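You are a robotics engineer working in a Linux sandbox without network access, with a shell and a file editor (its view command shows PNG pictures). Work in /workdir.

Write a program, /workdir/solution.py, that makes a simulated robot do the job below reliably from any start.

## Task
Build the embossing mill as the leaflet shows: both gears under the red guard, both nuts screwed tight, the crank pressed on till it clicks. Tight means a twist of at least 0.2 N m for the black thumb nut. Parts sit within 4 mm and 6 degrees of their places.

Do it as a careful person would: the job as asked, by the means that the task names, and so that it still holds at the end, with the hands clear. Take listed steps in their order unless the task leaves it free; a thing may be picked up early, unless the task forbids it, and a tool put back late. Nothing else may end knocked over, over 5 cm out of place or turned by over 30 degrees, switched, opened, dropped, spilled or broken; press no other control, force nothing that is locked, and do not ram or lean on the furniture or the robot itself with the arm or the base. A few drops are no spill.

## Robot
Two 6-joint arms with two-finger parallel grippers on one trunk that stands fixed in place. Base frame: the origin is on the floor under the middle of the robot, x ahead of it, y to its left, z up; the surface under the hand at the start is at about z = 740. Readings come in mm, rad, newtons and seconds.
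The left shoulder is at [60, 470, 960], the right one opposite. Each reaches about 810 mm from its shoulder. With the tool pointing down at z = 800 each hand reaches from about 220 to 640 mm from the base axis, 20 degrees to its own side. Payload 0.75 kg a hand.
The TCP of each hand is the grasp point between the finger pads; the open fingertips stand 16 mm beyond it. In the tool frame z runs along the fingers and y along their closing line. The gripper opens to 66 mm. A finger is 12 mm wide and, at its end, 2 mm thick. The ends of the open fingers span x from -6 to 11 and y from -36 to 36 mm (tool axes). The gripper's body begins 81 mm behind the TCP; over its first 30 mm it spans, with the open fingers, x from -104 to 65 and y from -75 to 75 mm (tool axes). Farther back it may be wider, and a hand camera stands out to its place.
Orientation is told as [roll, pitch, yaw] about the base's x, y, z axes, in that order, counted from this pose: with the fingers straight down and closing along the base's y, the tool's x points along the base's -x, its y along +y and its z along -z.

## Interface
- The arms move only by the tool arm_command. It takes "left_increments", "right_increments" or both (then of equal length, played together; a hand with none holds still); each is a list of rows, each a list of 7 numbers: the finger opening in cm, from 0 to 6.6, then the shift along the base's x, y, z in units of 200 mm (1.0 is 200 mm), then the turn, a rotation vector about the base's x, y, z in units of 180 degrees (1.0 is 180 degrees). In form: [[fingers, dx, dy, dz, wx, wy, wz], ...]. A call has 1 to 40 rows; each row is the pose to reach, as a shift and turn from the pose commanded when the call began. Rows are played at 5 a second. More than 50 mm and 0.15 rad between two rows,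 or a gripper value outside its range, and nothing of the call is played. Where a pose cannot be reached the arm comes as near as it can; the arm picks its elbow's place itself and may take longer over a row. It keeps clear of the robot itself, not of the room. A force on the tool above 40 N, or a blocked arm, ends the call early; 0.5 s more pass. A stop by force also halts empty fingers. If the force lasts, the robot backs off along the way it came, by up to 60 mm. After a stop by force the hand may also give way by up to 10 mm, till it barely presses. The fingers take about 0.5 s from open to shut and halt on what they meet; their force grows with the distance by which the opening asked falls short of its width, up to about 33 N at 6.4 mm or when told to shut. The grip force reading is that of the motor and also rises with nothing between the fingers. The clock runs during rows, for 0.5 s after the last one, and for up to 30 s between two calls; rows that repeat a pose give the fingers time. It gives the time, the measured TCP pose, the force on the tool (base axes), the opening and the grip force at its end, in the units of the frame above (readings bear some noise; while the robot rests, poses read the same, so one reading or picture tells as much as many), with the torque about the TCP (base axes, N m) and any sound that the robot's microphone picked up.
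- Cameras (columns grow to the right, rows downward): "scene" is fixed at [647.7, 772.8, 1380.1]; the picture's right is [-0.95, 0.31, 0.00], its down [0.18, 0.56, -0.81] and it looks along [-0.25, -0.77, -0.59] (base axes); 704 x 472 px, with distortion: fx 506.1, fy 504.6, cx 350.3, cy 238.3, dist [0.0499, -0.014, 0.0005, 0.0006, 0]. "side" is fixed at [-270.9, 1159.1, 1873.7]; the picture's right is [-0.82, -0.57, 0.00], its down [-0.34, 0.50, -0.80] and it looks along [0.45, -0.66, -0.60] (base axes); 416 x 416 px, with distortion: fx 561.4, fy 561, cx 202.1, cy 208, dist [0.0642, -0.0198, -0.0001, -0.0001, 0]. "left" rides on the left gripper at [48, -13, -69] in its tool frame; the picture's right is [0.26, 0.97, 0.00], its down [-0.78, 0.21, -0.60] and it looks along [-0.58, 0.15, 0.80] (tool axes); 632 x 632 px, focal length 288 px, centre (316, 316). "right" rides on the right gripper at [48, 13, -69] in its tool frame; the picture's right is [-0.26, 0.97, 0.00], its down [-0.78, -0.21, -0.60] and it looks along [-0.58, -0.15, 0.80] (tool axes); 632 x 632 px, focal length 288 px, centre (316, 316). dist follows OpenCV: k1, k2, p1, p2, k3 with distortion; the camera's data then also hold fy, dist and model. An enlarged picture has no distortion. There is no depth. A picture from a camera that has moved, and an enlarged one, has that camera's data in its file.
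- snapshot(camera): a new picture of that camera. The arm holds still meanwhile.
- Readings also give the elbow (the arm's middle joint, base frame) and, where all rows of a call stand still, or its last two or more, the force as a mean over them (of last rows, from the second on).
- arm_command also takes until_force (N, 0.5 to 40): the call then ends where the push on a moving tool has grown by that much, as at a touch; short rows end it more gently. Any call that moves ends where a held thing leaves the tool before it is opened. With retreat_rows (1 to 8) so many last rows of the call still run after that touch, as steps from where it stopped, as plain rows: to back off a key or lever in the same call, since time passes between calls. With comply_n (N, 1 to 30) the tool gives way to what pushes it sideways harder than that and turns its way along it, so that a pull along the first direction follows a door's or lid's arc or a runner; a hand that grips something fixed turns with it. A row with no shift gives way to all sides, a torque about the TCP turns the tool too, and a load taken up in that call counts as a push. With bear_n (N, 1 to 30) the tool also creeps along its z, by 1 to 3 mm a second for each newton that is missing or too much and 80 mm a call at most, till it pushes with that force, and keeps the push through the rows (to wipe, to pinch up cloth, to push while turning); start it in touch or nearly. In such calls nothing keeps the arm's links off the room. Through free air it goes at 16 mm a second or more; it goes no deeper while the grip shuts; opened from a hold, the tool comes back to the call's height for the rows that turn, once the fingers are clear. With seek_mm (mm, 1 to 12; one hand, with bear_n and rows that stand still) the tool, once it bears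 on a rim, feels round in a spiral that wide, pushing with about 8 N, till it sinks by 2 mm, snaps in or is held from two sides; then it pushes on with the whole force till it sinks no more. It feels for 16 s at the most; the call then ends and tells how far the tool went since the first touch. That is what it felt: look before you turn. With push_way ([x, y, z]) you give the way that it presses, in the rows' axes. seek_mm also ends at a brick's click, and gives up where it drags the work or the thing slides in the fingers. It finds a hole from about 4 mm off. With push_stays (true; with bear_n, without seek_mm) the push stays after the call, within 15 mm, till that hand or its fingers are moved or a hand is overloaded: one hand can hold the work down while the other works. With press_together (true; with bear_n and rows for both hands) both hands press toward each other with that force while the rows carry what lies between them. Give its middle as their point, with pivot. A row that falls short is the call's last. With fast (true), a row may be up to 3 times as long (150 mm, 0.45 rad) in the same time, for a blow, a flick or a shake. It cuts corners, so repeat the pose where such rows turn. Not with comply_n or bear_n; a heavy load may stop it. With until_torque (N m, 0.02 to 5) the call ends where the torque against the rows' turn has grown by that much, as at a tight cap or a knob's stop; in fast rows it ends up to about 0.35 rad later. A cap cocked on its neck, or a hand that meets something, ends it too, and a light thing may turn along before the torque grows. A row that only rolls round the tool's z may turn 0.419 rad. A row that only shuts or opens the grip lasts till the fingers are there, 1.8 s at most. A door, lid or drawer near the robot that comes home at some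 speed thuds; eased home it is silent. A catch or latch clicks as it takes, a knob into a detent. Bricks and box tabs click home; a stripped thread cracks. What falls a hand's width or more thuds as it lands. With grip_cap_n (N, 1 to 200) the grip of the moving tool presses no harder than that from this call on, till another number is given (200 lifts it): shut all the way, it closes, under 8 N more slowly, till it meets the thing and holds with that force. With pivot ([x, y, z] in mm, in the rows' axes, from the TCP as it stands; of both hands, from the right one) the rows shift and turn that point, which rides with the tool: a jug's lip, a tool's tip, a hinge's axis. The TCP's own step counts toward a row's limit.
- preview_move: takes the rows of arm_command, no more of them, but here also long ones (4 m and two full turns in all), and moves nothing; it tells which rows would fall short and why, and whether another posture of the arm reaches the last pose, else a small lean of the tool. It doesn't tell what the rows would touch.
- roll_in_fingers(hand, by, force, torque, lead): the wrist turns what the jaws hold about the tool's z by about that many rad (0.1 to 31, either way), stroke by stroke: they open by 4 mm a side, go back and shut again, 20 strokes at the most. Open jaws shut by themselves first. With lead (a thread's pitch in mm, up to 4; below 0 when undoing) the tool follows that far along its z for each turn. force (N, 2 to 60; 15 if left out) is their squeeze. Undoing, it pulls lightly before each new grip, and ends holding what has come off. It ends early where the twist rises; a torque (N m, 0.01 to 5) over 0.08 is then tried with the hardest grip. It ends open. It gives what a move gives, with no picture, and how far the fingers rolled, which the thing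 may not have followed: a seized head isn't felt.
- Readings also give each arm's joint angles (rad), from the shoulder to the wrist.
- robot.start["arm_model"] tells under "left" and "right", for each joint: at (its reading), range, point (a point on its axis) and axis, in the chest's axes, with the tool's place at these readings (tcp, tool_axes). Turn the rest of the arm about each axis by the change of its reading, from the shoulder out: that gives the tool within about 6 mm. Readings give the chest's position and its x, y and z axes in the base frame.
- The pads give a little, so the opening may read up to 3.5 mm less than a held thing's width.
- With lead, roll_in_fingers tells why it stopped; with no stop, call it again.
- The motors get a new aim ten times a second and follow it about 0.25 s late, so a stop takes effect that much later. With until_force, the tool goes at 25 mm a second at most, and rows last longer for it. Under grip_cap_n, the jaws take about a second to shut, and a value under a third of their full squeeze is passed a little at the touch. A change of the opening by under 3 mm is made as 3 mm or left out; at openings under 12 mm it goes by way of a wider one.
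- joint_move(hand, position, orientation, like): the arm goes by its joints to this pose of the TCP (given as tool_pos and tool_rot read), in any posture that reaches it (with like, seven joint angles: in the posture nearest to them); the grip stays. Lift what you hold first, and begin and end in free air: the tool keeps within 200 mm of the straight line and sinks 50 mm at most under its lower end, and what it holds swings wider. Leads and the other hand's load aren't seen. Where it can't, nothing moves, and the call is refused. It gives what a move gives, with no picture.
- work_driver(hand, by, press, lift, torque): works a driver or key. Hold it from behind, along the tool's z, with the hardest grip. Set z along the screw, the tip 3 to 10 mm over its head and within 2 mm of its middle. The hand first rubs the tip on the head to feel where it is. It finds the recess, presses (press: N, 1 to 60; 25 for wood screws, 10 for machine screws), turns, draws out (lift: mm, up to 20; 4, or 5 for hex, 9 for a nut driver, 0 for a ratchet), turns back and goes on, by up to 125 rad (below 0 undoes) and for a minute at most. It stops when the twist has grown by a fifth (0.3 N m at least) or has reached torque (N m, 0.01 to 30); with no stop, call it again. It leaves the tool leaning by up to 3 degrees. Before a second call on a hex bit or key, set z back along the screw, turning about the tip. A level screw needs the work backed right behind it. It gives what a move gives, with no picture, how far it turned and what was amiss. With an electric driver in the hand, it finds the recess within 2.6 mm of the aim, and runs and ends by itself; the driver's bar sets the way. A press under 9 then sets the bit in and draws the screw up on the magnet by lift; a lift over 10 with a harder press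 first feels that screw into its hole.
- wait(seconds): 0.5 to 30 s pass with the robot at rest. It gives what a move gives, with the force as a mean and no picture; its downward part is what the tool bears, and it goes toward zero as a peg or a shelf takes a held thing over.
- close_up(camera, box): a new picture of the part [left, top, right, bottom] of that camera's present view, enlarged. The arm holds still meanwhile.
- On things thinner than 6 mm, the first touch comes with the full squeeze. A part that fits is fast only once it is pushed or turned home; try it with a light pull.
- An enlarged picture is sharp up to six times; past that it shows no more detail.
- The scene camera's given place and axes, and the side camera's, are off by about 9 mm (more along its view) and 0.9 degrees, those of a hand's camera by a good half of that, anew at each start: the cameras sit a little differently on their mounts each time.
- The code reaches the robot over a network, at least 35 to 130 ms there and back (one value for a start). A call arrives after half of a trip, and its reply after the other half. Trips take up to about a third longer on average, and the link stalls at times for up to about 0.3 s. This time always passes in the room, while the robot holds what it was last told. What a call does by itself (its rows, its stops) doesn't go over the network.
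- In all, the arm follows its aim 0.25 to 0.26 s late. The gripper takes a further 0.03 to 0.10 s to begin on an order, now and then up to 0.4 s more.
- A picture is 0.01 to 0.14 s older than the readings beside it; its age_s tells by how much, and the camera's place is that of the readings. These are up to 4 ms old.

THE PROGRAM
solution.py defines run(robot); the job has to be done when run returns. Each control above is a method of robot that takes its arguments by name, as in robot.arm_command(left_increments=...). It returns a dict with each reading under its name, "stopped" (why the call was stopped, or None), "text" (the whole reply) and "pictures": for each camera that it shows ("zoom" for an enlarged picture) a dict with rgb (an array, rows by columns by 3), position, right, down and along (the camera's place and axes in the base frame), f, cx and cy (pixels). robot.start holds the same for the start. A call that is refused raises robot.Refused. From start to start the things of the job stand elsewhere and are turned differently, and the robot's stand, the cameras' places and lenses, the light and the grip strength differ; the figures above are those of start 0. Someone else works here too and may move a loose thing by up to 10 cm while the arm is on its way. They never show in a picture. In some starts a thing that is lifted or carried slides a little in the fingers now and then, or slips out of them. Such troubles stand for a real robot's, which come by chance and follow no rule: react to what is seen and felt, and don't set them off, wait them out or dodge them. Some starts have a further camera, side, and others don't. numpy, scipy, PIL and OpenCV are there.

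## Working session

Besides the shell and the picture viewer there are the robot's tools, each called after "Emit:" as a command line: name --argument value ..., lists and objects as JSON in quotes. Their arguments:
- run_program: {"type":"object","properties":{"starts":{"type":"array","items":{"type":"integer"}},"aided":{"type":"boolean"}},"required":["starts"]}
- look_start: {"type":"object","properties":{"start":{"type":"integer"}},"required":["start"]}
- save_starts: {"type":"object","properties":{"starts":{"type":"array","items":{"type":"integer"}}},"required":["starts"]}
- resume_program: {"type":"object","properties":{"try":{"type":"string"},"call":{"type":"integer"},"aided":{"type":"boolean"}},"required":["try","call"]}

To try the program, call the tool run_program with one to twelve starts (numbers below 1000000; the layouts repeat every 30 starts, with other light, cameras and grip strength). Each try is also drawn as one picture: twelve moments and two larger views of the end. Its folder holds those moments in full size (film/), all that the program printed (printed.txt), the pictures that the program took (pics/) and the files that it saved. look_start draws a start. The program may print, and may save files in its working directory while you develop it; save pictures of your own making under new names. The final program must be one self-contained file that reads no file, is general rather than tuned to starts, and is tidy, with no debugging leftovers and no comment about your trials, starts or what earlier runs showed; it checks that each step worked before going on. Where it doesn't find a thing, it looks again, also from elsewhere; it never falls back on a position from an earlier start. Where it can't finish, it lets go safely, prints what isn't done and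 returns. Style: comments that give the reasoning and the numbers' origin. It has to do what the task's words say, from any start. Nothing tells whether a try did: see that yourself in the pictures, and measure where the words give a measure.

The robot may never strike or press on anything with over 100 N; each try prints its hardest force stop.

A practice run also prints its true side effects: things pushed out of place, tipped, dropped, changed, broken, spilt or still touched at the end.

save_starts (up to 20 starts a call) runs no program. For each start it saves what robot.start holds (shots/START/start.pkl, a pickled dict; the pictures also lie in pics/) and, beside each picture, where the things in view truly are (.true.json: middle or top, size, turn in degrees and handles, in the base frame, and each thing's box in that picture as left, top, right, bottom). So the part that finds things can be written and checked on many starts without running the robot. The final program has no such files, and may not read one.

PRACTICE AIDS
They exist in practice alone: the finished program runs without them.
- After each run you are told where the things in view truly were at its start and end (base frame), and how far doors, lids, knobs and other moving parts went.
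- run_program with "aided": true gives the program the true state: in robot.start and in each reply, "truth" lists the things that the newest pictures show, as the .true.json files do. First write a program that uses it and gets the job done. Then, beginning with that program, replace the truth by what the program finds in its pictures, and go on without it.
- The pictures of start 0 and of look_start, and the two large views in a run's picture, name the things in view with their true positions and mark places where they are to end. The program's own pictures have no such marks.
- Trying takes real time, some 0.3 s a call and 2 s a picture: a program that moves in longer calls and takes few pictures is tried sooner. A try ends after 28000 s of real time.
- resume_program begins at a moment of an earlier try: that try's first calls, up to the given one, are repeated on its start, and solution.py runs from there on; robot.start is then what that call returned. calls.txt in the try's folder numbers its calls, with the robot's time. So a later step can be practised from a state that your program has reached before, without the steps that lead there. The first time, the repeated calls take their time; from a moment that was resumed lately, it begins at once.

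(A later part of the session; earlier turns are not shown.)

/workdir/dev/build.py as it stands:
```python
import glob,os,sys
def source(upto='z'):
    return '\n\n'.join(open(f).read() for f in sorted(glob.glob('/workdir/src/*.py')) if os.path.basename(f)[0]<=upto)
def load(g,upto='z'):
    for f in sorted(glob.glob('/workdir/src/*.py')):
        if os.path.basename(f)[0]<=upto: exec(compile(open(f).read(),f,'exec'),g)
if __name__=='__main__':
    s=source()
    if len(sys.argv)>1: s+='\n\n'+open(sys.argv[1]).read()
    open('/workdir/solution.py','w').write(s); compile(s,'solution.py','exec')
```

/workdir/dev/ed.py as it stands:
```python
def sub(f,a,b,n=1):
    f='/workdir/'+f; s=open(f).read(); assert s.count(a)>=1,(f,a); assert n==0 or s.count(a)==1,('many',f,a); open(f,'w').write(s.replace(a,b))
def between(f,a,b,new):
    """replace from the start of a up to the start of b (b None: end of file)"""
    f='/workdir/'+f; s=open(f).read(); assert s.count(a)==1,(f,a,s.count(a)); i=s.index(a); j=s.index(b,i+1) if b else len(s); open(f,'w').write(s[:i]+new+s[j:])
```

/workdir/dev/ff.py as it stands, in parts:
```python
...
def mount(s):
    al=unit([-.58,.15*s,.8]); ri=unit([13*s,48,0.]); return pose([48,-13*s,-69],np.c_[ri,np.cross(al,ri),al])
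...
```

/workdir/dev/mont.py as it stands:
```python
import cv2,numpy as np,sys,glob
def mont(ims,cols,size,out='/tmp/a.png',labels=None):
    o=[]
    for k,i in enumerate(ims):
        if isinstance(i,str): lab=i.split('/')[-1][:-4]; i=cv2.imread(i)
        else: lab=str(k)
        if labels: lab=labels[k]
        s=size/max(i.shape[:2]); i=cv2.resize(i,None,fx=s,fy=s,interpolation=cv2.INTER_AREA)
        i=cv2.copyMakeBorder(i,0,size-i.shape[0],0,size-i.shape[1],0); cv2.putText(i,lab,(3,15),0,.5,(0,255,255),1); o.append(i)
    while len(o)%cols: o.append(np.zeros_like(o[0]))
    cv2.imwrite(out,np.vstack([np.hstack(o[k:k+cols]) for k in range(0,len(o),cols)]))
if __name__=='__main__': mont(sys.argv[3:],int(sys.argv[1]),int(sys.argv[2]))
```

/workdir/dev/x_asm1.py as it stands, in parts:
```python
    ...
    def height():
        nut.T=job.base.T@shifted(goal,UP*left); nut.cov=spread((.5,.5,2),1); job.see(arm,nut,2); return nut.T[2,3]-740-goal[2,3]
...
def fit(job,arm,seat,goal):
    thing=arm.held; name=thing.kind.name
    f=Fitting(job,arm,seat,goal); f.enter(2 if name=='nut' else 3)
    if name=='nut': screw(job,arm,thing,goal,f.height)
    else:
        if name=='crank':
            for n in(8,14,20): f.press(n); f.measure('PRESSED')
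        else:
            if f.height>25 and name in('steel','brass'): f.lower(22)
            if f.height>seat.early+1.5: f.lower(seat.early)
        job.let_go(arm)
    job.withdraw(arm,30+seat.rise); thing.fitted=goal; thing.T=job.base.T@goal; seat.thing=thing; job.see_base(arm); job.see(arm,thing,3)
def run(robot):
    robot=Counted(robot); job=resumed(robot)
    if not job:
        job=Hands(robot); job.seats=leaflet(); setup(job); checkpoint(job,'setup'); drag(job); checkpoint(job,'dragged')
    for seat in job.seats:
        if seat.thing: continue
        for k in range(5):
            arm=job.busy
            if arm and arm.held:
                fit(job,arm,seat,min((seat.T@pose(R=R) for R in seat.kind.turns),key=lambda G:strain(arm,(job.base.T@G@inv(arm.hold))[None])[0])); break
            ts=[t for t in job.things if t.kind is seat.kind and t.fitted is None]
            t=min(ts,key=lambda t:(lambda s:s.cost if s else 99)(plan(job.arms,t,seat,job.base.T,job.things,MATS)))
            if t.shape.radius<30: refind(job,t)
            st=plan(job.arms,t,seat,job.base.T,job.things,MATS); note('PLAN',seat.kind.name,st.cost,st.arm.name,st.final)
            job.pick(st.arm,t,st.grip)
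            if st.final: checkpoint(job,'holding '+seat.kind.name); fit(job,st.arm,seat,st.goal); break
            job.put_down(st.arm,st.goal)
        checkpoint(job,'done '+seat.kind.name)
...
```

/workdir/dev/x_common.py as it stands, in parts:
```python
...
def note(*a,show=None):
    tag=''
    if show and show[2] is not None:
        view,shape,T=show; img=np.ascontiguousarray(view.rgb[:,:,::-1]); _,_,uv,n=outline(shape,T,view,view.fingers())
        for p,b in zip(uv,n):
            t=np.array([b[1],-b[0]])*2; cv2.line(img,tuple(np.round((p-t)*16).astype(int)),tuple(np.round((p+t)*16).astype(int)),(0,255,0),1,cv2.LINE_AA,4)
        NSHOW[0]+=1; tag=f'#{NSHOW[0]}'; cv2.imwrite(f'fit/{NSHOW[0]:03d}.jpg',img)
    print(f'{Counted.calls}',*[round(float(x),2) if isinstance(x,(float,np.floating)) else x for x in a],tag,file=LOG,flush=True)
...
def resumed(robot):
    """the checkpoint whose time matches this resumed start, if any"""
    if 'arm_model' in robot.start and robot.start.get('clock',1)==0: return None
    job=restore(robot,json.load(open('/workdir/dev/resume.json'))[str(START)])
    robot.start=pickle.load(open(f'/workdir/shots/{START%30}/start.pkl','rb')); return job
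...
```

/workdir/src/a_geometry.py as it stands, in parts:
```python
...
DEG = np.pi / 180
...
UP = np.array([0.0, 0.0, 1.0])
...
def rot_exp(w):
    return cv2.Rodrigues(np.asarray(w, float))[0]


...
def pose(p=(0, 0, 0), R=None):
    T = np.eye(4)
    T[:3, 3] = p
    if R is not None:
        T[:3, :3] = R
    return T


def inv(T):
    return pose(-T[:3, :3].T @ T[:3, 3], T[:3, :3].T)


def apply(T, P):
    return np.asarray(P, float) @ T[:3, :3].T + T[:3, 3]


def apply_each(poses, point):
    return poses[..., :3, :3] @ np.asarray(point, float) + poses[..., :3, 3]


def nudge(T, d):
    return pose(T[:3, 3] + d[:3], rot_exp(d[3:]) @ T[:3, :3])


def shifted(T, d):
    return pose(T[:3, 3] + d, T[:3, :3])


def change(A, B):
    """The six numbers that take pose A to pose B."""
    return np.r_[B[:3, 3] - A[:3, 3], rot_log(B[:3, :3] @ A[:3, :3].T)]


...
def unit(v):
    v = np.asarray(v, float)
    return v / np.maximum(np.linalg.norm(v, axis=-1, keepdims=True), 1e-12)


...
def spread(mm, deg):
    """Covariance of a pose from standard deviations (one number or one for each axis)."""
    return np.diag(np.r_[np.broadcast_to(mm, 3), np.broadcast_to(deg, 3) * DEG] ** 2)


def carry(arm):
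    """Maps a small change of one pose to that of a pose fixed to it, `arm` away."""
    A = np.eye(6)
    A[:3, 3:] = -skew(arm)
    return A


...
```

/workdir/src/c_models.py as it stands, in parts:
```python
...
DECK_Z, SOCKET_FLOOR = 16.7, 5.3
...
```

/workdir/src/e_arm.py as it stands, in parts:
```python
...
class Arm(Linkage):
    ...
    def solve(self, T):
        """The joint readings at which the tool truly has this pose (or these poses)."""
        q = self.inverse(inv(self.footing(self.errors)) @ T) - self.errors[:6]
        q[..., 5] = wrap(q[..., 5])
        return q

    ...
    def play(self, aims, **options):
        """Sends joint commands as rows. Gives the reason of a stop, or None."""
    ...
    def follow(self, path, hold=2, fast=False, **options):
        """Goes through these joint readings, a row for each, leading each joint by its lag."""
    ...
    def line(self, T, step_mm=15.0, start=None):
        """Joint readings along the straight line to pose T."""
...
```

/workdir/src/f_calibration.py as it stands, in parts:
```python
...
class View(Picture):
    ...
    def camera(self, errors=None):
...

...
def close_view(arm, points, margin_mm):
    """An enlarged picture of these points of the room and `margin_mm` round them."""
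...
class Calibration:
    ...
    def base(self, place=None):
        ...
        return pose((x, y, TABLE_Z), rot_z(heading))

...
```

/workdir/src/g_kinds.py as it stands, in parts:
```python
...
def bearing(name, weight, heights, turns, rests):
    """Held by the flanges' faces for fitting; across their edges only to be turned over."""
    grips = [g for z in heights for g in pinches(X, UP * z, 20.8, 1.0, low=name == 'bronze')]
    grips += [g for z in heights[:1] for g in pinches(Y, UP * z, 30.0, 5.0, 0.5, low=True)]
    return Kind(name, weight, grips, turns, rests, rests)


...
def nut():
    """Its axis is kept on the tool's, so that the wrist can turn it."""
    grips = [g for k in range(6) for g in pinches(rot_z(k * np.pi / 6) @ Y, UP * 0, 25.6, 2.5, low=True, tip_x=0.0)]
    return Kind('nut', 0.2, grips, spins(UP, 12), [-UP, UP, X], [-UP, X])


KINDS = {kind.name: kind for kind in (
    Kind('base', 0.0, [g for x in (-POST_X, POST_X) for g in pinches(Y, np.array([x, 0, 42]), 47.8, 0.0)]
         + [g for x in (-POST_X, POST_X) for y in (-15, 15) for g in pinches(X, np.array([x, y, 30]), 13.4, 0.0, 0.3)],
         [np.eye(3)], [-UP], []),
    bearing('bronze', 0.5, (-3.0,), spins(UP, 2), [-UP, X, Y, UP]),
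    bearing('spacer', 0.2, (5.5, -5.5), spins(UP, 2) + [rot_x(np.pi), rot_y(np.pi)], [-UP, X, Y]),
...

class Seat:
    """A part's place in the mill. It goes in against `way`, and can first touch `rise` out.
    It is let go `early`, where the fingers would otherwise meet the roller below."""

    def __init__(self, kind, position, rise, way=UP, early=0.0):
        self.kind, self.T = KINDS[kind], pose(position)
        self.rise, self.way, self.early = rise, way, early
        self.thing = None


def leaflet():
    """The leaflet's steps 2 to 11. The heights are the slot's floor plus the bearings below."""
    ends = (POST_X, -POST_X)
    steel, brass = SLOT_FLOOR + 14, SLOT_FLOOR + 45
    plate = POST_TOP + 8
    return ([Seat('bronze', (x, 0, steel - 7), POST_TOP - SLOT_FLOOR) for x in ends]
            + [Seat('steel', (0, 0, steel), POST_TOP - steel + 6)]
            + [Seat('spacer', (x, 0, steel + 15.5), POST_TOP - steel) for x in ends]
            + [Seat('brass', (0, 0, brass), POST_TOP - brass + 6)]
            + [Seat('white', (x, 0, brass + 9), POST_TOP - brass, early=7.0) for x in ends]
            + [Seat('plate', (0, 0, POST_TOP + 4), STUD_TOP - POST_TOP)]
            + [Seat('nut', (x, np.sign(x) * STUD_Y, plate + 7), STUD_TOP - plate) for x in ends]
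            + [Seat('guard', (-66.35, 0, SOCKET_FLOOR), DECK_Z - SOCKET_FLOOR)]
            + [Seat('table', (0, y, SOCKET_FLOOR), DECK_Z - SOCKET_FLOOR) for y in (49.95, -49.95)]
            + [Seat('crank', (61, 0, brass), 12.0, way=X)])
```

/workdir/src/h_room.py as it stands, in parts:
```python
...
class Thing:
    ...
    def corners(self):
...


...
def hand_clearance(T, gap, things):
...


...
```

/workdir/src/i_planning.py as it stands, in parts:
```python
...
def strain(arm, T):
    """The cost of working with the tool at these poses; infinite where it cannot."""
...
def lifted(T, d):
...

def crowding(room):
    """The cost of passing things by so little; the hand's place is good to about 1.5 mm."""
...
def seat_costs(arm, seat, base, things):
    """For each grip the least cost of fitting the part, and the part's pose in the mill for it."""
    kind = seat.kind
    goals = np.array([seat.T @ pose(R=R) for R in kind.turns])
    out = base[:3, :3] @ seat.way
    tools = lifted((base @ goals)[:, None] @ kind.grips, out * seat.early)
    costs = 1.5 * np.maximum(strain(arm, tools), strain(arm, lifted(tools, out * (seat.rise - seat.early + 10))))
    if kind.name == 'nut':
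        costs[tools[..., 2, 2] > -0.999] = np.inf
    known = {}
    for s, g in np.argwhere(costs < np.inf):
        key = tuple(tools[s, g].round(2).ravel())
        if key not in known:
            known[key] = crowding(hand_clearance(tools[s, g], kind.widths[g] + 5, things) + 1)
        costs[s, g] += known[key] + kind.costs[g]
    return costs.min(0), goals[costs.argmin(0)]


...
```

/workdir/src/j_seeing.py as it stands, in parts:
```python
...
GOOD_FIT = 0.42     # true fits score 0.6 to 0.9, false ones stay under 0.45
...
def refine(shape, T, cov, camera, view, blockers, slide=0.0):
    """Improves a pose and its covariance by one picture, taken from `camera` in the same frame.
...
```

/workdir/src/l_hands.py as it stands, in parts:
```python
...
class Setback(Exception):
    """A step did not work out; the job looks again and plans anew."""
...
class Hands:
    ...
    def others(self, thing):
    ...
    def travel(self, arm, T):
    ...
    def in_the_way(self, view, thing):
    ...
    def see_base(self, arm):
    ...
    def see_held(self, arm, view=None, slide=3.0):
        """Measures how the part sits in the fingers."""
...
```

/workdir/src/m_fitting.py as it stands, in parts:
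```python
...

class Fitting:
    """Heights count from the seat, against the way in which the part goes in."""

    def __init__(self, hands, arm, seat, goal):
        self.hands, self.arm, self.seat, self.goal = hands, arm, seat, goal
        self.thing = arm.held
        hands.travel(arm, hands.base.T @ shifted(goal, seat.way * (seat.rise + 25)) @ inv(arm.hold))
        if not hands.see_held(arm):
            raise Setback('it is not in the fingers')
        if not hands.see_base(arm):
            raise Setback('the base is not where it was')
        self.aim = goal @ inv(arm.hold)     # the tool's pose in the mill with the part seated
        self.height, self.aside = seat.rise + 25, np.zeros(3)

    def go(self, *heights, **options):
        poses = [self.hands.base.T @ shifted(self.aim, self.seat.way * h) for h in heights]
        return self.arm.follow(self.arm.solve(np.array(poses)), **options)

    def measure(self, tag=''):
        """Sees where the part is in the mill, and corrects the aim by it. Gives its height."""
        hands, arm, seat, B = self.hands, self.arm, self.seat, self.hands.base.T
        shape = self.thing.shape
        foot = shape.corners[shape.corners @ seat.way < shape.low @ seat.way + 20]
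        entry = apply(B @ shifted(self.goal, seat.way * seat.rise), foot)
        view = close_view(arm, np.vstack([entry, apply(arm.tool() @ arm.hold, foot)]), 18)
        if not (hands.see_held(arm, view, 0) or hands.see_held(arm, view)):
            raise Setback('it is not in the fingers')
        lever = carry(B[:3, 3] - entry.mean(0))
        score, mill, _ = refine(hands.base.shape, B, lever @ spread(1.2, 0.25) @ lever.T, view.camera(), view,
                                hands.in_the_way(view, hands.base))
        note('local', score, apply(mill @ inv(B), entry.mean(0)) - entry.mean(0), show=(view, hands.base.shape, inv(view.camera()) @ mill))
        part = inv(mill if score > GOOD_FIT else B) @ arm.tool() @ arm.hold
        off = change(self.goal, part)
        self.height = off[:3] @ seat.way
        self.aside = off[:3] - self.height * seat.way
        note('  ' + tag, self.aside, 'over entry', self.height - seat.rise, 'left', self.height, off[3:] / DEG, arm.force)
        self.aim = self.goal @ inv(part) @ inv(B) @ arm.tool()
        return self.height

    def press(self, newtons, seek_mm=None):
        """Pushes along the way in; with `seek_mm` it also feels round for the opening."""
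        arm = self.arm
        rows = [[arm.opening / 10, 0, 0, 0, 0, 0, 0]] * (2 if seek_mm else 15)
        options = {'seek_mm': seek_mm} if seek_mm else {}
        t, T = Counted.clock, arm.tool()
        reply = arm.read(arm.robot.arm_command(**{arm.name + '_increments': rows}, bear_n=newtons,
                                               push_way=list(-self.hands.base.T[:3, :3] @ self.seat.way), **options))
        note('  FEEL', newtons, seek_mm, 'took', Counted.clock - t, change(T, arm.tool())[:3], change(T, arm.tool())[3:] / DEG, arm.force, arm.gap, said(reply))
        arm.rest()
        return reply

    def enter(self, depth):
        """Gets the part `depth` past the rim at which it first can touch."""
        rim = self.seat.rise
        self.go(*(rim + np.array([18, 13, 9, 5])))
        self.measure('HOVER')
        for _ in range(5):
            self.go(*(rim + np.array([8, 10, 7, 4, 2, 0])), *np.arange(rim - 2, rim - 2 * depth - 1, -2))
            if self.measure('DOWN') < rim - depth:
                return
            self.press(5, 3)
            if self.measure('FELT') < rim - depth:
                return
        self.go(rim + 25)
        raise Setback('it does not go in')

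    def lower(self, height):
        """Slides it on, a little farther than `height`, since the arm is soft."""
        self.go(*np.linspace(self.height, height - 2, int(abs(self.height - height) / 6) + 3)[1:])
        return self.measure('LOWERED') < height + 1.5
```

```bash
cd /workdir; python3 - <<'E'
import sys; sys.path.insert(0,'dev')
from ed import *
between('src/m_fitting.py',"    def enter(self, depth):","    def lower(",'''    def hover(self, play):
        """Steps anew, from just outside the rim, till the part is lined up within `play`."""
        rim = self.seat.rise
        for tries in range(8):
            first = max(self.height + 1.5, rim + 5)
            self.go(first, *np.linspace(first, rim + 3.5, 4))
            self.measure('HOVER')
            if abs(self.aside).max() < play * (1 + tries / 6) and self.height > rim + 0.5:
                return

    def enter(self, depth, play):
        """Gets the part `depth` past the rim at which it first can touch."""
        rim = self.seat.rise
        for tries in range(6):
            self.hover(play)
            self.go(*np.arange(self.height - 1.5, rim - depth - 3, -1.5))
            if self.measure('DOWN') < rim - depth:
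                return
            if tries % 2 and self.seat.kind.name != 'nut':
                self.press(4, 2)
                if self.measure('FELT') < rim - depth:
                    return
        self.go(rim + 25)
        raise Setback('it does not go in')

''')
sub('src/g_kinds.py',", low=True, tip_x=0.0)]",", low=True)]")
sub('dev/x_asm1.py',"f.enter(2 if name=='nut' else 3)","f.enter(1.5 if name=='nut' else 2.5,dict(nut=.7,guard=.45,table=.45,crank=.6).get(name,1.))")
sub('dev/x_asm1.py',"    for seat in job.seats:\n        if seat.thing: continue","    for seat in job.seats:\n        if seat.thing or seat.kind.name=='nut': continue")
E
python3 dev/build.py dev/x_asm1.py
```

```text
(no output)
```

Emit:
resume_program --try "015_start1" --call 331

```text
start 1: the program ran to its end; ended at 509 s after 13 calls; force stops 1, the hardest at 42 N; side effects: mill guard is still touched; picture: runs/022_start1/film.png
truly, at the start (base frame, mm): mill base middle [568.0, -47.0, 798.0], turned -86.0 degrees; bronze bearing middle [434.0, 168.0, 755.0], turned -135.0 degrees; bronze bearing middle [548.0, 150.0, 755.0], turned 116.0 degrees; black spacer bearing middle [302.0, 96.0, 755.0], turned -96.0 degrees; black spacer bearing middle [499.0, 265.0, 763.0], turned 175.0 degrees; white top bearing middle [433.0, 247.0, 757.0], turned 86.0 degrees; white top bearing middle [546.0, 248.0, 757.0], turned -37.0 degrees; plain steel roller middle [456.0, -300.0, 769.0], turned -179.0 degrees; engraved brass roller middle [523.0, -308.0, 769.0], turned -179.0 degrees; top plate middle [610.0, -287.0, 760.0], turned -89.0 degrees; feed table middle [642.0, 354.0, 778.0], turned 139.0 degrees; feed table middle [530.0, 335.0, 778.0], turned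 159.0 degrees; gear guard middle [601.0, 112.0, 797.0], turned 16.0 degrees; black thumb nut middle [310.0, 157.0, 747.0], turned 180.0 degrees; black thumb nut middle [601.0, 288.0, 755.0], turned 169.0 degrees; crank middle [612.0, -418.0, 758.0], turned 1.0 degrees
truly, at the end (base frame, mm): mill base middle [322.0, 32.0, 798.0], turned -94.0 degrees; white top bearing middle [324.0, 67.0, 830.0], turned -94.0 degrees; plain steel roller middle [322.0, 27.0, 790.0], turned -4.0 degrees; engraved brass roller middle [320.0, 20.0, 821.0], turned 176.0 degrees; top plate middle [321.0, 22.0, 844.0], turned -95.0 degrees; feed table middle [642.0, 354.0, 778.0], turned 139.0 degrees; feed table middle [530.0, 335.0, 778.0], turned 159.0 degrees; gear guard middle [320.0, 72.0, 896.0], turned -96.0 degrees; black thumb nut middle [275.0, 349.0, 747.0], turned -159.0 degrees; black thumb nut middle [601.0, 288.0, 755.0], turned 169.0 degrees; crank middle [611.0, -418.0, 758.0], turned 1.0 degrees; mill bearing board middle [545.0, 226.0, 751.0], turned -89.0 degrees; mill roller board middle [550.0, -338.0, 756.0], turned -89.0 degrees
EXC
```

```bash
cd /workdir; cut -c1-200 runs/022_start1/log.txt | grep -v "travel\|^[0-9]* held\|surprise\|local\|settle" | tail -90
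```

```text
331 PLAN guard 2.15 left True 
332     SAID arm_command  
335 see guard 0.85 [-1.9  0.1 -2.0] [-0.2  0.1 -0.2] [599.1 112.1 745.5] #1
337 see guard 0.87 [-0.3  0.6  0.9] [ 0.2  0.0 -0.1] [598.8 112.7 746.4] #2
340 gap 49.1 50.0 
342 CHECKPOINT holding guard 493.8 3 
344     SAID arm_command stops so far: 1, the hardest at 42 N | stopped in row 24 (left hand): the force on the tool passed its limit at 42 N (the readings are from after the stop); the commanded pose
344        ~~~~^^^^^^^
  File "solution.py", line 1795, in run
    if st.final: checkpoint(job,'holding '+seat.kind.name); fit(job,st.arm,seat,st.goal); break
                                                            ~~~^^^^^^^^^^^^^^^^^^^^^^^^^
  File "solution.py", line 1770, in fit
    f=Fitting(job,arm,seat,goal); f.enter(1.5 if name=='nut' else 2.5,dict(nut=.7,guard=.45,table=.45,crank=.6).get(name,1.))
  File "solution.py", line 1666, in __init__
    ~~~~~~~~~~~~^^^^^^^^^^^^^^^^^^^^^^^^^^^^^^^^^^^^^^^^^^^^^^^^^^^^^^^^^^^^^^^^^^^^^^^^^^^^^^^^
    raise Setback(stopped)
<run_path>.Setback: stopped in row 24 (left hand): the force on the tool passed its limit at 42 N (the readings are from after the stop); the commanded pose is now the measured one
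 
```

```bash
cd /workdir; python3 - <<'E'
import sys; sys.path.insert(0,'dev')
from ed import *
sub('src/g_kinds.py','''    It is let go `early`, where the fingers would otherwise meet the roller below."""

    def __init__(self, kind, position, rise, way=UP, early=0.0):
        self.kind, self.T = KINDS[kind], pose(position)
        self.rise, self.way, self.early = rise, way, early
''','''    It is let go `early`, where the fingers would otherwise meet the roller below. The last
    stretch begins 25 mm before the rim, and moved `aside` where something hangs over that."""

    def __init__(self, kind, position, rise, way=UP, early=0.0, aside=(0, 0, 0)):
        self.kind, self.T = KINDS[kind], pose(position)
        self.rise, self.way, self.early = rise, way, early
        self.outset = way * (rise + 25) + aside
''')
sub('src/g_kinds.py',"DECK_Z - SOCKET_FLOOR)]\n            + [Seat('table'","DECK_Z - SOCKET_FLOOR, aside=(-32, 0, 0))]\n            + [Seat('table'")
sub('src/i_planning.py',"strain(arm, lifted(tools, out * (seat.rise - seat.early + 10))))","strain(arm, lifted(tools, base[:3, :3] @ seat.outset - out * seat.early)))")
sub('src/m_fitting.py',"shifted(goal, seat.way * (seat.rise + 25)) @ inv(arm.hold))","shifted(goal, seat.outset) @ inv(arm.hold))")
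sub('src/m_fitting.py',"""        self.height, self.aside = seat.rise + 25, np.zeros(3)
""","""        self.height, self.aside = seat.rise + 10, np.zeros(3)
        arm.follow(arm.line(hands.base.T @ shifted(self.aim, seat.way * self.height), 8.0), hold=0)
""")
sub('dev/x_asm1.py',"job=resumed(robot)\n","job=resumed(robot)\n    if job:\n        for a,b in zip(job.seats,leaflet()): a.outset=b.outset\n")
E
python3 dev/build.py dev/x_asm1.py
```

```text
(no output)
```

Emit:
resume_program --try "015_start1" --call 331

```text
start 1: the program ran to its end; ended at 639 s after 86 calls; force stops 0; side effects: mill guard is still touched; picture: runs/023_start1/film.png
truly, at the start (base frame, mm): mill base middle [568.0, -47.0, 798.0], turned -86.0 degrees; bronze bearing middle [434.0, 168.0, 755.0], turned -135.0 degrees; bronze bearing middle [548.0, 150.0, 755.0], turned 116.0 degrees; black spacer bearing middle [302.0, 96.0, 755.0], turned -96.0 degrees; black spacer bearing middle [499.0, 265.0, 763.0], turned 175.0 degrees; white top bearing middle [433.0, 247.0, 757.0], turned 86.0 degrees; white top bearing middle [546.0, 248.0, 757.0], turned -37.0 degrees; plain steel roller middle [456.0, -300.0, 769.0], turned -179.0 degrees; engraved brass roller middle [523.0, -308.0, 769.0], turned -179.0 degrees; top plate middle [610.0, -287.0, 760.0], turned -89.0 degrees; feed table middle [642.0, 354.0, 778.0], turned 139.0 degrees; feed table middle [530.0, 335.0, 778.0], turned 159.0 degrees; gear guard middle [601.0, 112.0, 797.0], turned 16.0 degrees; black thumb nut middle [310.0, 157.0, 747.0], turned 180.0 degrees; black thumb nut middle [601.0, 288.0, 755.0], turned 169.0 degrees; crank middle [612.0, -418.0, 758.0], turned 1.0 degrees
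truly, at the end (base frame, mm): mill base middle [322.0, 32.0, 798.0], turned -94.0 degrees; white top bearing middle [325.0, 67.0, 830.0], turned -95.0 degrees; plain steel roller middle [322.0, 27.0, 790.0], turned -5.0 degrees; engraved brass roller middle [320.0, 20.0, 821.0], turned 175.0 degrees; top plate middle [321.0, 22.0, 844.0], turned -94.0 degrees; feed table middle [642.0, 354.0, 778.0], turned 139.0 degrees; feed table middle [530.0, 335.0, 778.0], turned 159.0 degrees; gear guard middle [328.0, 89.0, 831.0], turned -95.0 degrees; black thumb nut middle [275.0, 349.0, 747.0], turned -159.0 degrees; black thumb nut middle [601.0, 288.0, 755.0], turned 169.0 degrees; crank middle [611.0, -418.0, 758.0], turned 1.0 degrees; mill bearing board middle [545.0, 226.0, 751.0], turned -89.0 degrees; mill roller board middle [550.0, -338.0, 756.0], turned -89.0 degrees
EXC
```

```bash
cd /workdir; cut -c1-200 runs/023_start1/log.txt | grep -v "travel\|^[0-9]* held\|surprise\|local\|settle" | tail -90
```

```text
331 PLAN guard 2.15 left True 
332     SAID arm_command  
335 see guard 0.84 [-2.0  0.1 -2.0] [-0.1  0.1 -0.2] [599.0 112.1 745.5] #1
337 see guard 0.86 [-0.2  0.5  0.9] [ 0.2  0.0 -0.1] [598.8 112.6 746.4] #2
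340 gap 49.1 50.0 
342 CHECKPOINT holding guard 494.1 4 
346 base 0.82 227 #5
349   HOVER [-0.2 -0.0  0.0] over entry 2.68 left 14.08 [-0.2  0.4  0.2] [-2.9  3.6 -2.9] 
351   DOWN [2.7 3.0 0.0] over entry 1.96 left 13.36 [ 0.7 -0.9 -0.2] [ 2.3 -1.3  1.4] 
353   HOVER [ 1.6 -0.2  0.0] over entry 3.71 left 15.11 [-0.0  0.1 -0.0] [ 3.0 -2.9 -1.8] 
355   HOVER [0.7 0.4 0.0] over entry 3.64 left 15.04 [ 0.1 -0.2 -0.0] [ 0.4 -0.8 -0.5] 
357   HOVER [1.8 2.7 0.0] over entry 4.97 left 16.37 [ 0.3 -0.4 -0.0] [ 3.2 -2.8  0.5] 
359   HOVER [-0.2 -1.3  0.0] over entry 1.57 left 12.97 [ 0.3 -0.1 -0.4] [ 0.7 -2.8 -1.7] 
361   HOVER [-1.7  0.3  0.0] over entry 3.55 left 14.95 [-0.1 -0.0  0.3] [-0.2  0.9 -2.6] 
363   HOVER [-1.2 -0.1  0.0] over entry 3.04 left 14.44 [-0.2  0.1  0.1] [-1.4  1.1 -2.5] 
365   HOVER [0.4 2.1 0.0] over entry 6.18 left 17.58 [ 0.4 -0.4  0.1] [-0.2 -2.1 -1.6] 
367   HOVER [-0.9  0.6  0.0] over entry 1.1 left 12.5 [ 0.1  0.1 -0.2] [ 0.6 -0.2 -1.7] 
369   DOWN [3.1 3.0 0.0] over entry 2.24 left 13.64 [ 0.7 -0.8 -0.2] [-4.9  5.0  3.3] 
370     SAID arm_command the left tool went since the first touch: [0.9, 1.3, -0.5] 
370   FEEL 4 2 took 17.6 [ 0.4  0.2 -0.9] [-1.3 -0.6 -4.2] [ 2.4 -2.6  8.8] 49.1 the left tool went since the first touch: [0.9, 1.3, -0.5] 
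372   FELT [6.3 1.7 0.0] over entry 2.0 left 13.4 [ 0.5 -2.5 -5.2] [ 2.1  0.3 -1.1] 
374   HOVER [-0.1 -1.3  0.0] over entry 1.99 left 13.39 [ 0.0  0.1 -0.4] [-2.8  0.9 -0.8] 
376   HOVER [0.3 1.8 0.0] over entry 4.28 left 15.68 [-0.1  0.1  0.2] [-1.3  0.3 -0.9] 
378   HOVER [-1.6 -0.6  0.0] over entry 1.87 left 13.27 [-0.3  0.4 -0.3] [ 0.7 -1.2 -3.8] 
380   HOVER [-0.9 -0.4  0.0] over entry 3.37 left 14.77 [-0.3  0.2 -0.1] [-2.3  2.3 -2.9] 
382   HOVER [0.4 0.4 0.0] over entry 3.15 left 14.55 [-0.1  0.0  0.2] [ 3.9 -1.6 -1.8] 
384   DOWN [3.3 1.8 0.0] over entry 2.07 left 13.47 [ 0.4 -0.7 -0.3] [-0.4  0.2  0.4] 
386   HOVER [-0.7  0.5  0.0] over entry 1.54 left 12.94 [0.0 0.4 0.1] [-1.3  0.2 -1.7] 
388   HOVER [-0.3  0.9  0.0] over entry 3.08 left 14.48 [ 0.1 -0.1  0.0] [-1.1 -0.6 -2.0] 
390   HOVER [ 0.2 -0.3  0.0] over entry 3.09 left 14.49 [-0.0  0.2 -0.2] [ 1.1 -2.1 -4.2] 
392   DOWN [2.2 1.7 0.0] over entry 1.57 left 12.97 [ 0.5 -0.9 -0.2] [ 4.0 -2.7  2.5] 
393     SAID arm_command the left tool went since the first touch: [1.7, 1.2, -1.2] 
393   FEEL 4 2 took 17.8 [ 2.3 -0.3 -0.8] [-0.9 -0.7  0.1] [-1.8  1.2  8.9] 49.1 the left tool went since the first touch: [1.7, 1.2, -1.2] 
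395   FELT [4.3 6.5 0.0] over entry 0.88 left 12.28 [ 1.7 -1.8 -0.1] [ 0.2 -0.6 -1.3] 
397   HOVER [3.6 1.3 0.0] over entry 3.25 left 14.65 [ 0.6 -0.6 -0.2] [ 4.5 -3.6  0.3] 
399   HOVER [-1.1  3.0  0.0] over entry 3.45 left 14.85 [ 0.4  0.0 -0.2] [ 4.2 -3.5 -2.5] 
401   HOVER [-0.8 -0.4  0.0] over entry 2.28 left 13.68 [ 0.1  0.1 -0.1] [ 2.5 -1.4 -2.1] 
403   HOVER [-0.4 -1.0  0.0] over entry 3.64 left 15.04 [-0.2  0.0  0.0] [ 1.9 -1.7 -2.4] 
405   HOVER [ 0.1 -0.4  0.0] over entry 3.03 left 14.43 [-0.0  0.0 -0.2] [ 0.6 -1.0 -2.9] 
407   DOWN [3.6 2.9 0.0] over entry 0.12 left 11.52 [ 0.4 -0.6  0.1] [ 4.6 -3.5  1.5] 
409   HOVER [-3.5 -0.5  0.0] over entry 3.28 left 14.68 [0.0 0.5 0.3] [-4.4  5.9 -2.7] 
411   HOVER [ 0.4 -0.5  0.0] over entry 3.55 left 14.95 [-0.1 -0.1 -0.1] [ 2.5 -2.9 -1.6] 
413   DOWN [1.7 2.1 0.0] over entry 0.21 left 11.61 [ 0.6 -0.6 -0.3] [ 3.2 -4.5  1.0] 
414     SAID arm_command the left tool went since the first touch: [0.5, -0.8, -0.7] 
414   FEEL 4 2 took 18.0 [ 1.6 -2.7 -1.6] [-1.4 -0.9 -0.6] [-0.6  2.5 13.0] 49.1 the left tool went since the first touch: [0.5, -0.8, -0.7] 
416   FELT [6.6 6.6 0.0] over entry 0.61 left 12.01 [ 1.8 -2.3 -1.4] [ 1.2  0.0 -1.8] 
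417 Traceback (most recent call last):
  File "solution.py", line 1805, in run
    try: _run(robot)
         ~~~~^^^^^^^
  File "solution.py", line 1800, in run
    if st.final: checkpoint(job,'holding '+seat.kind.name); fit(job,st.arm,seat,st.goal); break
                                                            ~~~^^^^^^^^^^^^^^^^^^^^^^^^^
  File "solution.py", line 1773, in fit
    f=Fitting(job,arm,seat,goal); f.enter(1.5 if name=='nut' else 2.5,dict(nut=.7,guard=.45,table=.45,crank=.6).get(name,1.))
                                  ~~~~~~~^^^^^^^^^^^^^^^^^^^^^^^^^^^^^^^^^^^^^^^^^^^^^^^^^^^^^^^^^^^^^^^^^^^^^^^^^^^^^^^^^^^^
  File "solution.py", line 1737, in enter
    raise Setback('it does not go in')
<run_path>.Setback: it does not go in
 
```

```bash
cd /workdir; grep -n "^34[5-9] \|^35[0-1] " runs/023_start1/log.txt | cut -c1-150; python3 dev/mont.py 3 520 runs/023_start1/fit/00{2,4,5,6,7,9}.jpg
```

```text
12:345 held 0.84 [-0.1 -0.6 -0.2] [ 0.3 -0.1  0.2] 49.1 #4
13:346 base 0.82 227 #5
14:346    surprise 3.49 [319.7  23.7 -94.4] 
15:349 held 0.88 [ 0.2  0.4 -0.6] [-0.0 -0.0 -0.2] 49.1 #6
16:349 local 0.95 [0.0 0.0 0.0] #7
17:349   HOVER [-0.2 -0.0  0.0] over entry 2.68 left 14.08 [-0.2  0.4  0.2] [-2.9  3.6 -2.9] 
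18:351 held 0.86 [-0.1 -0.0  0.1] [ 0.2 -0.0  0.2] 49.1 #8
19:351 local 0.76 [-0.4 -0.1 -1.8] #9
20:351   DOWN [2.7 3.0 0.0] over entry 1.96 left 13.36 [ 0.7 -0.9 -0.2] [ 2.3 -1.3  1.4] 
```

View /tmp/a.png

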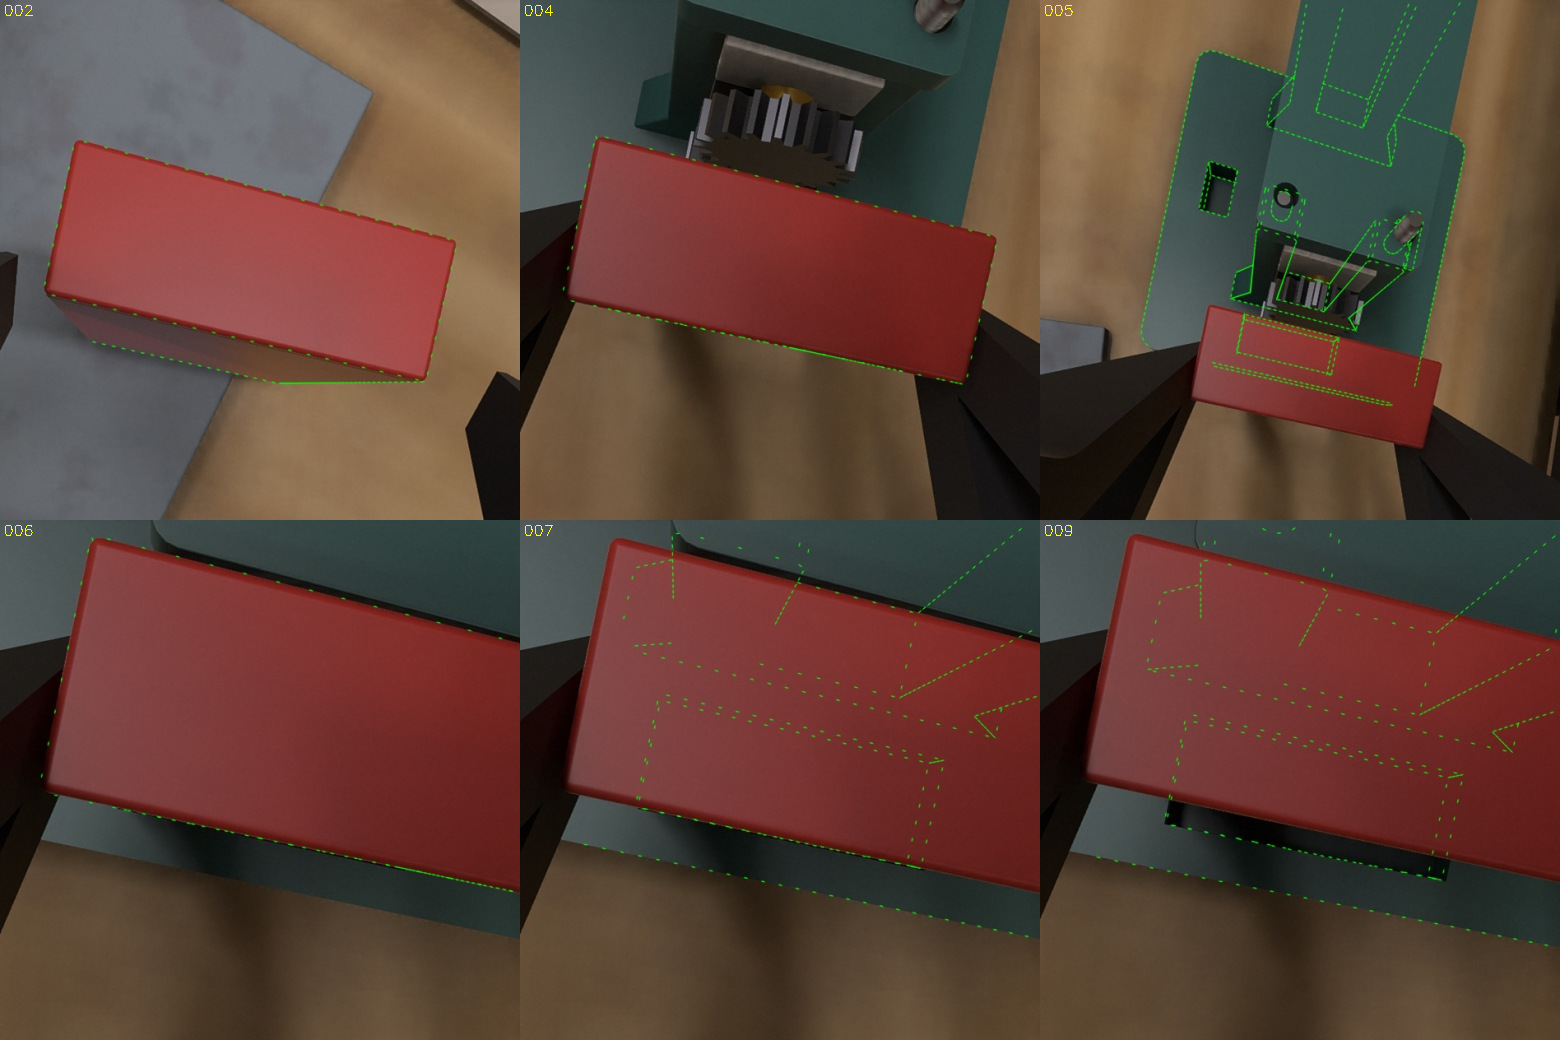

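```bash
cd /workdir; python3 - <<'E'
import pickle,numpy as np
np.set_printoptions(suppress=True,linewidth=250,precision=0)
L=pickle.load(open('runs/021_start1/out.pkl','rb'))
for tag in dict.fromkeys(l[0] for l in L):
    Q=np.array([l[2] for l in L if l[0]==tag]); D=np.diff(Q,axis=0); print(tag,'sh',D[:,1],'el',D[:,2],'j5',D[:,4])
L=pickle.load(open('runs/011_start8/log.pkl','rb')); Q=np.array([l['q'] for l in L])*1000; D=np.diff(Q,axis=0); print(Q[0]); print('sh',D[:16,1],'el',D[:16,2],'j5',D[:16,4])
L=pickle.load(open('runs/011_start28/log.pkl','rb')); Q=np.array([l['q'] for l in L])*1000; D=np.diff(Q,axis=0); print(Q[0]); print('sh',D[26:46,1],'\nel',D[26:46,2],'\nj5',D[26:46,4])
E
```

```text
.9 sh [-2.  0.  0. -2.  0.  0.  0.  0.  0. -2.  0.] el [ 9.  1.  6.  1.  0. -1.  7.  3.  7.  0.  2.] j5 [-3. -2. -5.  0. -2. -2. -5. -4. -5.  0. -2.]
1.5 sh [-2.  0.  0.  0.  0.  0.  0.  0. -2.] el [11.  0.  3.  2. 12.  4.  2.  8.  6.] j5 [-7. -2. -7. -5. -7. -3. -2. -9. -3.]
.45x2 sh [-2.  0.  0.  0.  0.  0. -1.  0.  0.] el [2. 1. 6. 1. 2. 5. 0. 4. 0.] j5 [-2. -4. -3. -4. -1. -6. -1. -2. -4.]
.3x10 sh [ 0. -2.  0.  0.  0.  0.  0.] el [10.  6.  7. 26.  0. 12.  0.] j5 [ -9.  -7.  -5. -24.  -2. -12.  -6.]
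2.5 sh [0. 0. 0. 0. 0. 0. 0.] el [ 9. 16. 10.  7.  4. 15.  9.] j5 [ -9. -12. -10.  -9.  -5. -11. -10.]
[ 963.  648. 1148.    0. 1358.  962.]
sh [0. 0. 1. 0. 0. 0. 0. 0. 0. 2. 0. 0. 0. 0. 0. 0.] el [0. 2. 0. 0. 0. 0. 4. 0. 1. 2. 0. 0. 0. 0. 2. 2.] j5 [-2.  0.  0.  0.  0. -2. -3.  0. -2.  0. -2.  0.  0.  0. -1. -4.]
[ 942.  714. 1025.   -2. 1415.  942.]
sh [-4. -5. -7.  0. -5. -9.  0. -3. -6. -5. -5. -5. -4. -3. -4. -7. -3. -2. -4. -3.] 
el [ 5.  9. 10.  2.  9. 14.  0.  9.  5. 10.  9.  9.  7.  7.  7.  8.  7.  2.  7.  7.] 
j5 [-2. -5. -6.  0. -3. -5.  0. -4. -1. -6. -3. -4. -1. -7. -2. -2. -3. -2. -4. -1.]
```

```bash
cd /workdir; python3 - <<'E'
import sys; sys.path.insert(0,'dev')
from ed import *
between('src/g_kinds.py','class Seat:','def leaflet():','''class Seat:
    """A part's place in the mill. It goes in against `way`, and can first touch `rise` out.

    It is let go `early` where the fingers would otherwise meet the roller below. A part with a
    `foot` (half its size along x and y) stands in a socket, and is brought in from outside.
    """

    def __init__(self, kind, position, rise, way=UP, early=0.0, foot=None):
        self.kind, self.T = KINDS[kind], pose(position)
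        self.rise, self.way, self.early, self.foot = rise, way, early, foot
        self.outward = unit(np.multiply(position, (1, 1, 0))) * (foot is not None)
        self.outset = way * (rise + 25) + 30 * self.outward
        self.thing = None


''')
sub('src/g_kinds.py',"aside=(-32, 0, 0))]","foot=(9.4, 25.0))]")
sub('src/g_kinds.py',"DECK_Z - SOCKET_FLOOR) for y in (49.95, -49.95)]","DECK_Z - SOCKET_FLOOR, foot=(11.6, 6.75))\n               for y in (49.95, -49.95)]")
sub('src/i_planning.py',"    known = {}\n","""    if seat.foot:
        # From outside, the camera sees down the part's side, and so where its foot is.
        sight = unit(apply_each(tools, arm.mount[:3, 3]) - (base @ seat.T)[:3, 3])
        costs += 3 * (0.35 - sight @ base[:3, :3] @ seat.outward).clip(0, None)
    known = {}
""")
between('src/m_fitting.py','class Fitting:','    def press(','''class Fitting:
    """Heights count from the seat, against the way in which the part goes in."""

    def __init__(self, hands, arm, seat, goal):
        self.hands, self.arm, self.seat, self.goal = hands, arm, seat, goal
        self.thing = arm.held
        hands.travel(arm, hands.base.T @ shifted(goal, seat.outset) @ inv(arm.hold))
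        if not hands.see_held(arm):
            raise Setback('it is not in the fingers')
        if not hands.see_base(arm):
            raise Setback('the base is not where it was')
        self.mill = hands.base.T        # as this hand's readings have it just here
        self.part = shifted(goal, seat.outset)
        self.height = seat.rise + 25

    def tool(self, part):
        return self.mill @ part @ inv(self.arm.hold)

    def move(self, parts):
        """Takes the part through these poses in the mill."""
        return self.arm.follow(self.arm.solve(np.array([self.tool(part) for part in parts])))

    def go(self, *heights):
        return self.move([shifted(self.goal, self.seat.way * h) for h in heights])

    def measure(self, tag=''):
        """Sees where the part is in the mill. Gives its height."""
        hands, arm, seat, B = self.hands, self.arm, self.seat, self.hands.base.T
        shape = self.thing.shape
        front = shape.corners[shape.corners @ seat.way < shape.low @ seat.way + 20]
        entry = apply(B @ shifted(self.goal, seat.way * seat.rise), front)
        view = close_view(arm, np.vstack([entry, apply(arm.tool() @ arm.hold, shape.corners)]), 18)
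        if not (hands.see_held(arm, view, 0) or hands.see_held(arm, view)):
            raise Setback('it is not in the fingers')
        lever = carry(B[:3, 3] - entry.mean(0))
        score, mill, _ = refine(hands.base.shape, B, lever @ spread(1.2, 0.25) @ lever.T, view.camera(), view,
                                hands.in_the_way(view, hands.base))
        note('local', score, apply(mill @ inv(B), entry.mean(0)) - entry.mean(0), show=(view, hands.base.shape, inv(view.camera()) @ mill))
        self.mill = mill if score > GOOD_FIT else B
        self.part = inv(self.mill) @ arm.tool() @ arm.hold
        off = change(self.goal, self.part)
        self.height = off[:3] @ seat.way
        self.aside = off[:3] - self.height * seat.way
        note('  ' + tag, self.aside, 'over entry', self.height - seat.rise, 'left', self.height, off[3:] / DEG, arm.force)
        return self.height

''')
sub('src/m_fitting.py',"""            first = max(self.height + 1.5, rim + 5)
            self.go(first, *np.linspace(first, rim + 3.5, 4))""","""            first = np.clip(self.height + 1.5, rim + 5, rim + 15)
            self.go(first, *np.linspace(first, rim + 3.5, 4))""")
sub('src/m_fitting.py',"    def lower(",'''    def tip_in(self):
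        """The sockets have sharp rims and only 0.3 mm of play. So the part is leaned till one
        corner of its foot hangs 4 mm lower than the next, that corner is dipped in and drawn into
        the socket's own, and the part is stood up as it sinks. This forgives 2.5 mm each way."""
        arm, seat, hands = self.arm, self.seat, self.hands
        foot = np.r_[seat.foot, 0]

        def leaned(side, share, inward, height):
            corner = seat.T[:3, 3] + foot * (seat.outward + side)
            # Beyond 13 degrees the foot would be wider than the socket.
            turn = sum(np.cross(UP, way) * min(2 / abs(foot @ way), 13 * DEG) * part
                       for way, part in ((seat.outward, share), (side, share ** 2)))
            at = corner + UP * (seat.rise + height) - inward * (seat.outward + side)
            return pose(at, rot_exp(turn)) @ pose(-corner) @ self.goal

        def cost(side):
            T = self.tool(leaned(side, 1, 0, 0))
            return strain(arm, T[None])[0] + crowding(hand_clearance(T, arm.gap, hands.others(self.thing)))

        side = min((np.cross(UP, seat.outward) * s for s in (1, -1)), key=cost)
        note('side', side, cost(side), cost(-side))
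        for _ in range(5):
            start, end = self.part, leaned(side, 1, 2.5, 10)
            self.move([nudge(start, change(start, end) * t + np.r_[UP * 20 * t * (1 - t), 0, 0, 0]) for t in np.arange(1, 7) / 6]
                      + [leaned(side, 1, 2.5, h) for h in (7, 5)])
            self.measure('LEANED')
            note('     corner', change(leaned(side, 1, 2.5, 5), self.part)[:3])
            self.move([leaned(side, *step) for step in (
                (1, 2.5, 3), (1, 2.5, 1), (1, 2.5, -1), (1, 2.5, -2.5), (1, 0.5, -3), (1, -1.5, -3.5), (1, -3.5, -4),
                (1, -3.5, -5), (0.8, -3.5, -5.5), (0.6, -3, -6.5), (0.45, -2, -7.5), (0.3, -1, -8))])
            if self.measure('TIPPED') < seat.rise - 3:
                self.move([leaned(side, *step) for step in ((0.2, 0, -9), (0.1, 0, -11), (0, 0, -12), (0, 0, -13.5))])
                self.measure('STOOD')
                return
        self.go(seat.rise + 25)
        raise Setback('it does not go in')

    def lower(''')
sub('dev/x_asm1.py',"f.enter(1.5","f.tip_in() if seat.foot else f.enter(1.5")
sub('dev/x_asm1.py',"a.outset=b.outset","a.outset,a.foot,a.outward=b.outset,b.foot,b.outward")
E
python3 dev/build.py dev/x_asm1.py
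```

```text
(no output)
```

Emit:
resume_program --try "015_start1" --call 331

```text
start 1: the program ran to its end; ended at 566 s after 54 calls; force stops 0; side effects: none; picture: runs/024_start1/film.png
truly, at the start (base frame, mm): mill base middle [568.0, -47.0, 798.0], turned -86.0 degrees; bronze bearing middle [434.0, 168.0, 755.0], turned -135.0 degrees; bronze bearing middle [548.0, 150.0, 755.0], turned 116.0 degrees; black spacer bearing middle [302.0, 96.0, 755.0], turned -96.0 degrees; black spacer bearing middle [499.0, 265.0, 763.0], turned 175.0 degrees; white top bearing middle [433.0, 247.0, 757.0], turned 86.0 degrees; white top bearing middle [546.0, 248.0, 757.0], turned -37.0 degrees; plain steel roller middle [456.0, -300.0, 769.0], turned -179.0 degrees; engraved brass roller middle [523.0, -308.0, 769.0], turned -179.0 degrees; top plate middle [610.0, -287.0, 760.0], turned -89.0 degrees; feed table middle [642.0, 354.0, 778.0], turned 139.0 degrees; feed table middle [530.0, 335.0, 778.0], turned 159.0 degrees; gear guard middle [601.0, 112.0, 797.0], turned 16.0 degrees; black thumb nut middle [310.0, 157.0, 747.0], turned 180.0 degrees; black thumb nut middle [601.0, 288.0, 755.0], turned 169.0 degrees; crank middle [612.0, -418.0, 758.0], turned 1.0 degrees
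truly, at the end (base frame, mm): mill base middle [322.0, 32.0, 798.0], turned -94.0 degrees; white top bearing middle [324.0, 67.0, 830.0], turned -94.0 degrees; plain steel roller middle [322.0, 27.0, 790.0], turned -4.0 degrees; engraved brass roller middle [320.0, 20.0, 821.0], turned 176.0 degrees; top plate middle [320.0, 22.0, 844.0], turned -94.0 degrees; feed table middle [675.0, 397.0, 755.0], turned 153.0 degrees; feed table middle [371.0, 18.0, 775.0], turned -94.0 degrees; gear guard middle [326.0, 89.0, 794.0], turned -94.0 degrees; black thumb nut middle [275.0, 349.0, 747.0], turned -159.0 degrees; black thumb nut middle [601.0, 288.0, 755.0], turned 169.0 degrees; crank middle [611.0, -418.0, 758.0], turned 1.0 degrees; mill bearing board middle [545.0, 226.0, 751.0], turned -89.0 degrees; blank tag carton middle [870.0, 430.0, 770.0], turned -98.0 degrees; mill leaflet middle [810.0, 37.0, 873.0], turned -91.0 degrees; mill roller board middle [550.0, -338.0, 756.0], turned -89.0 degrees
EXC
```

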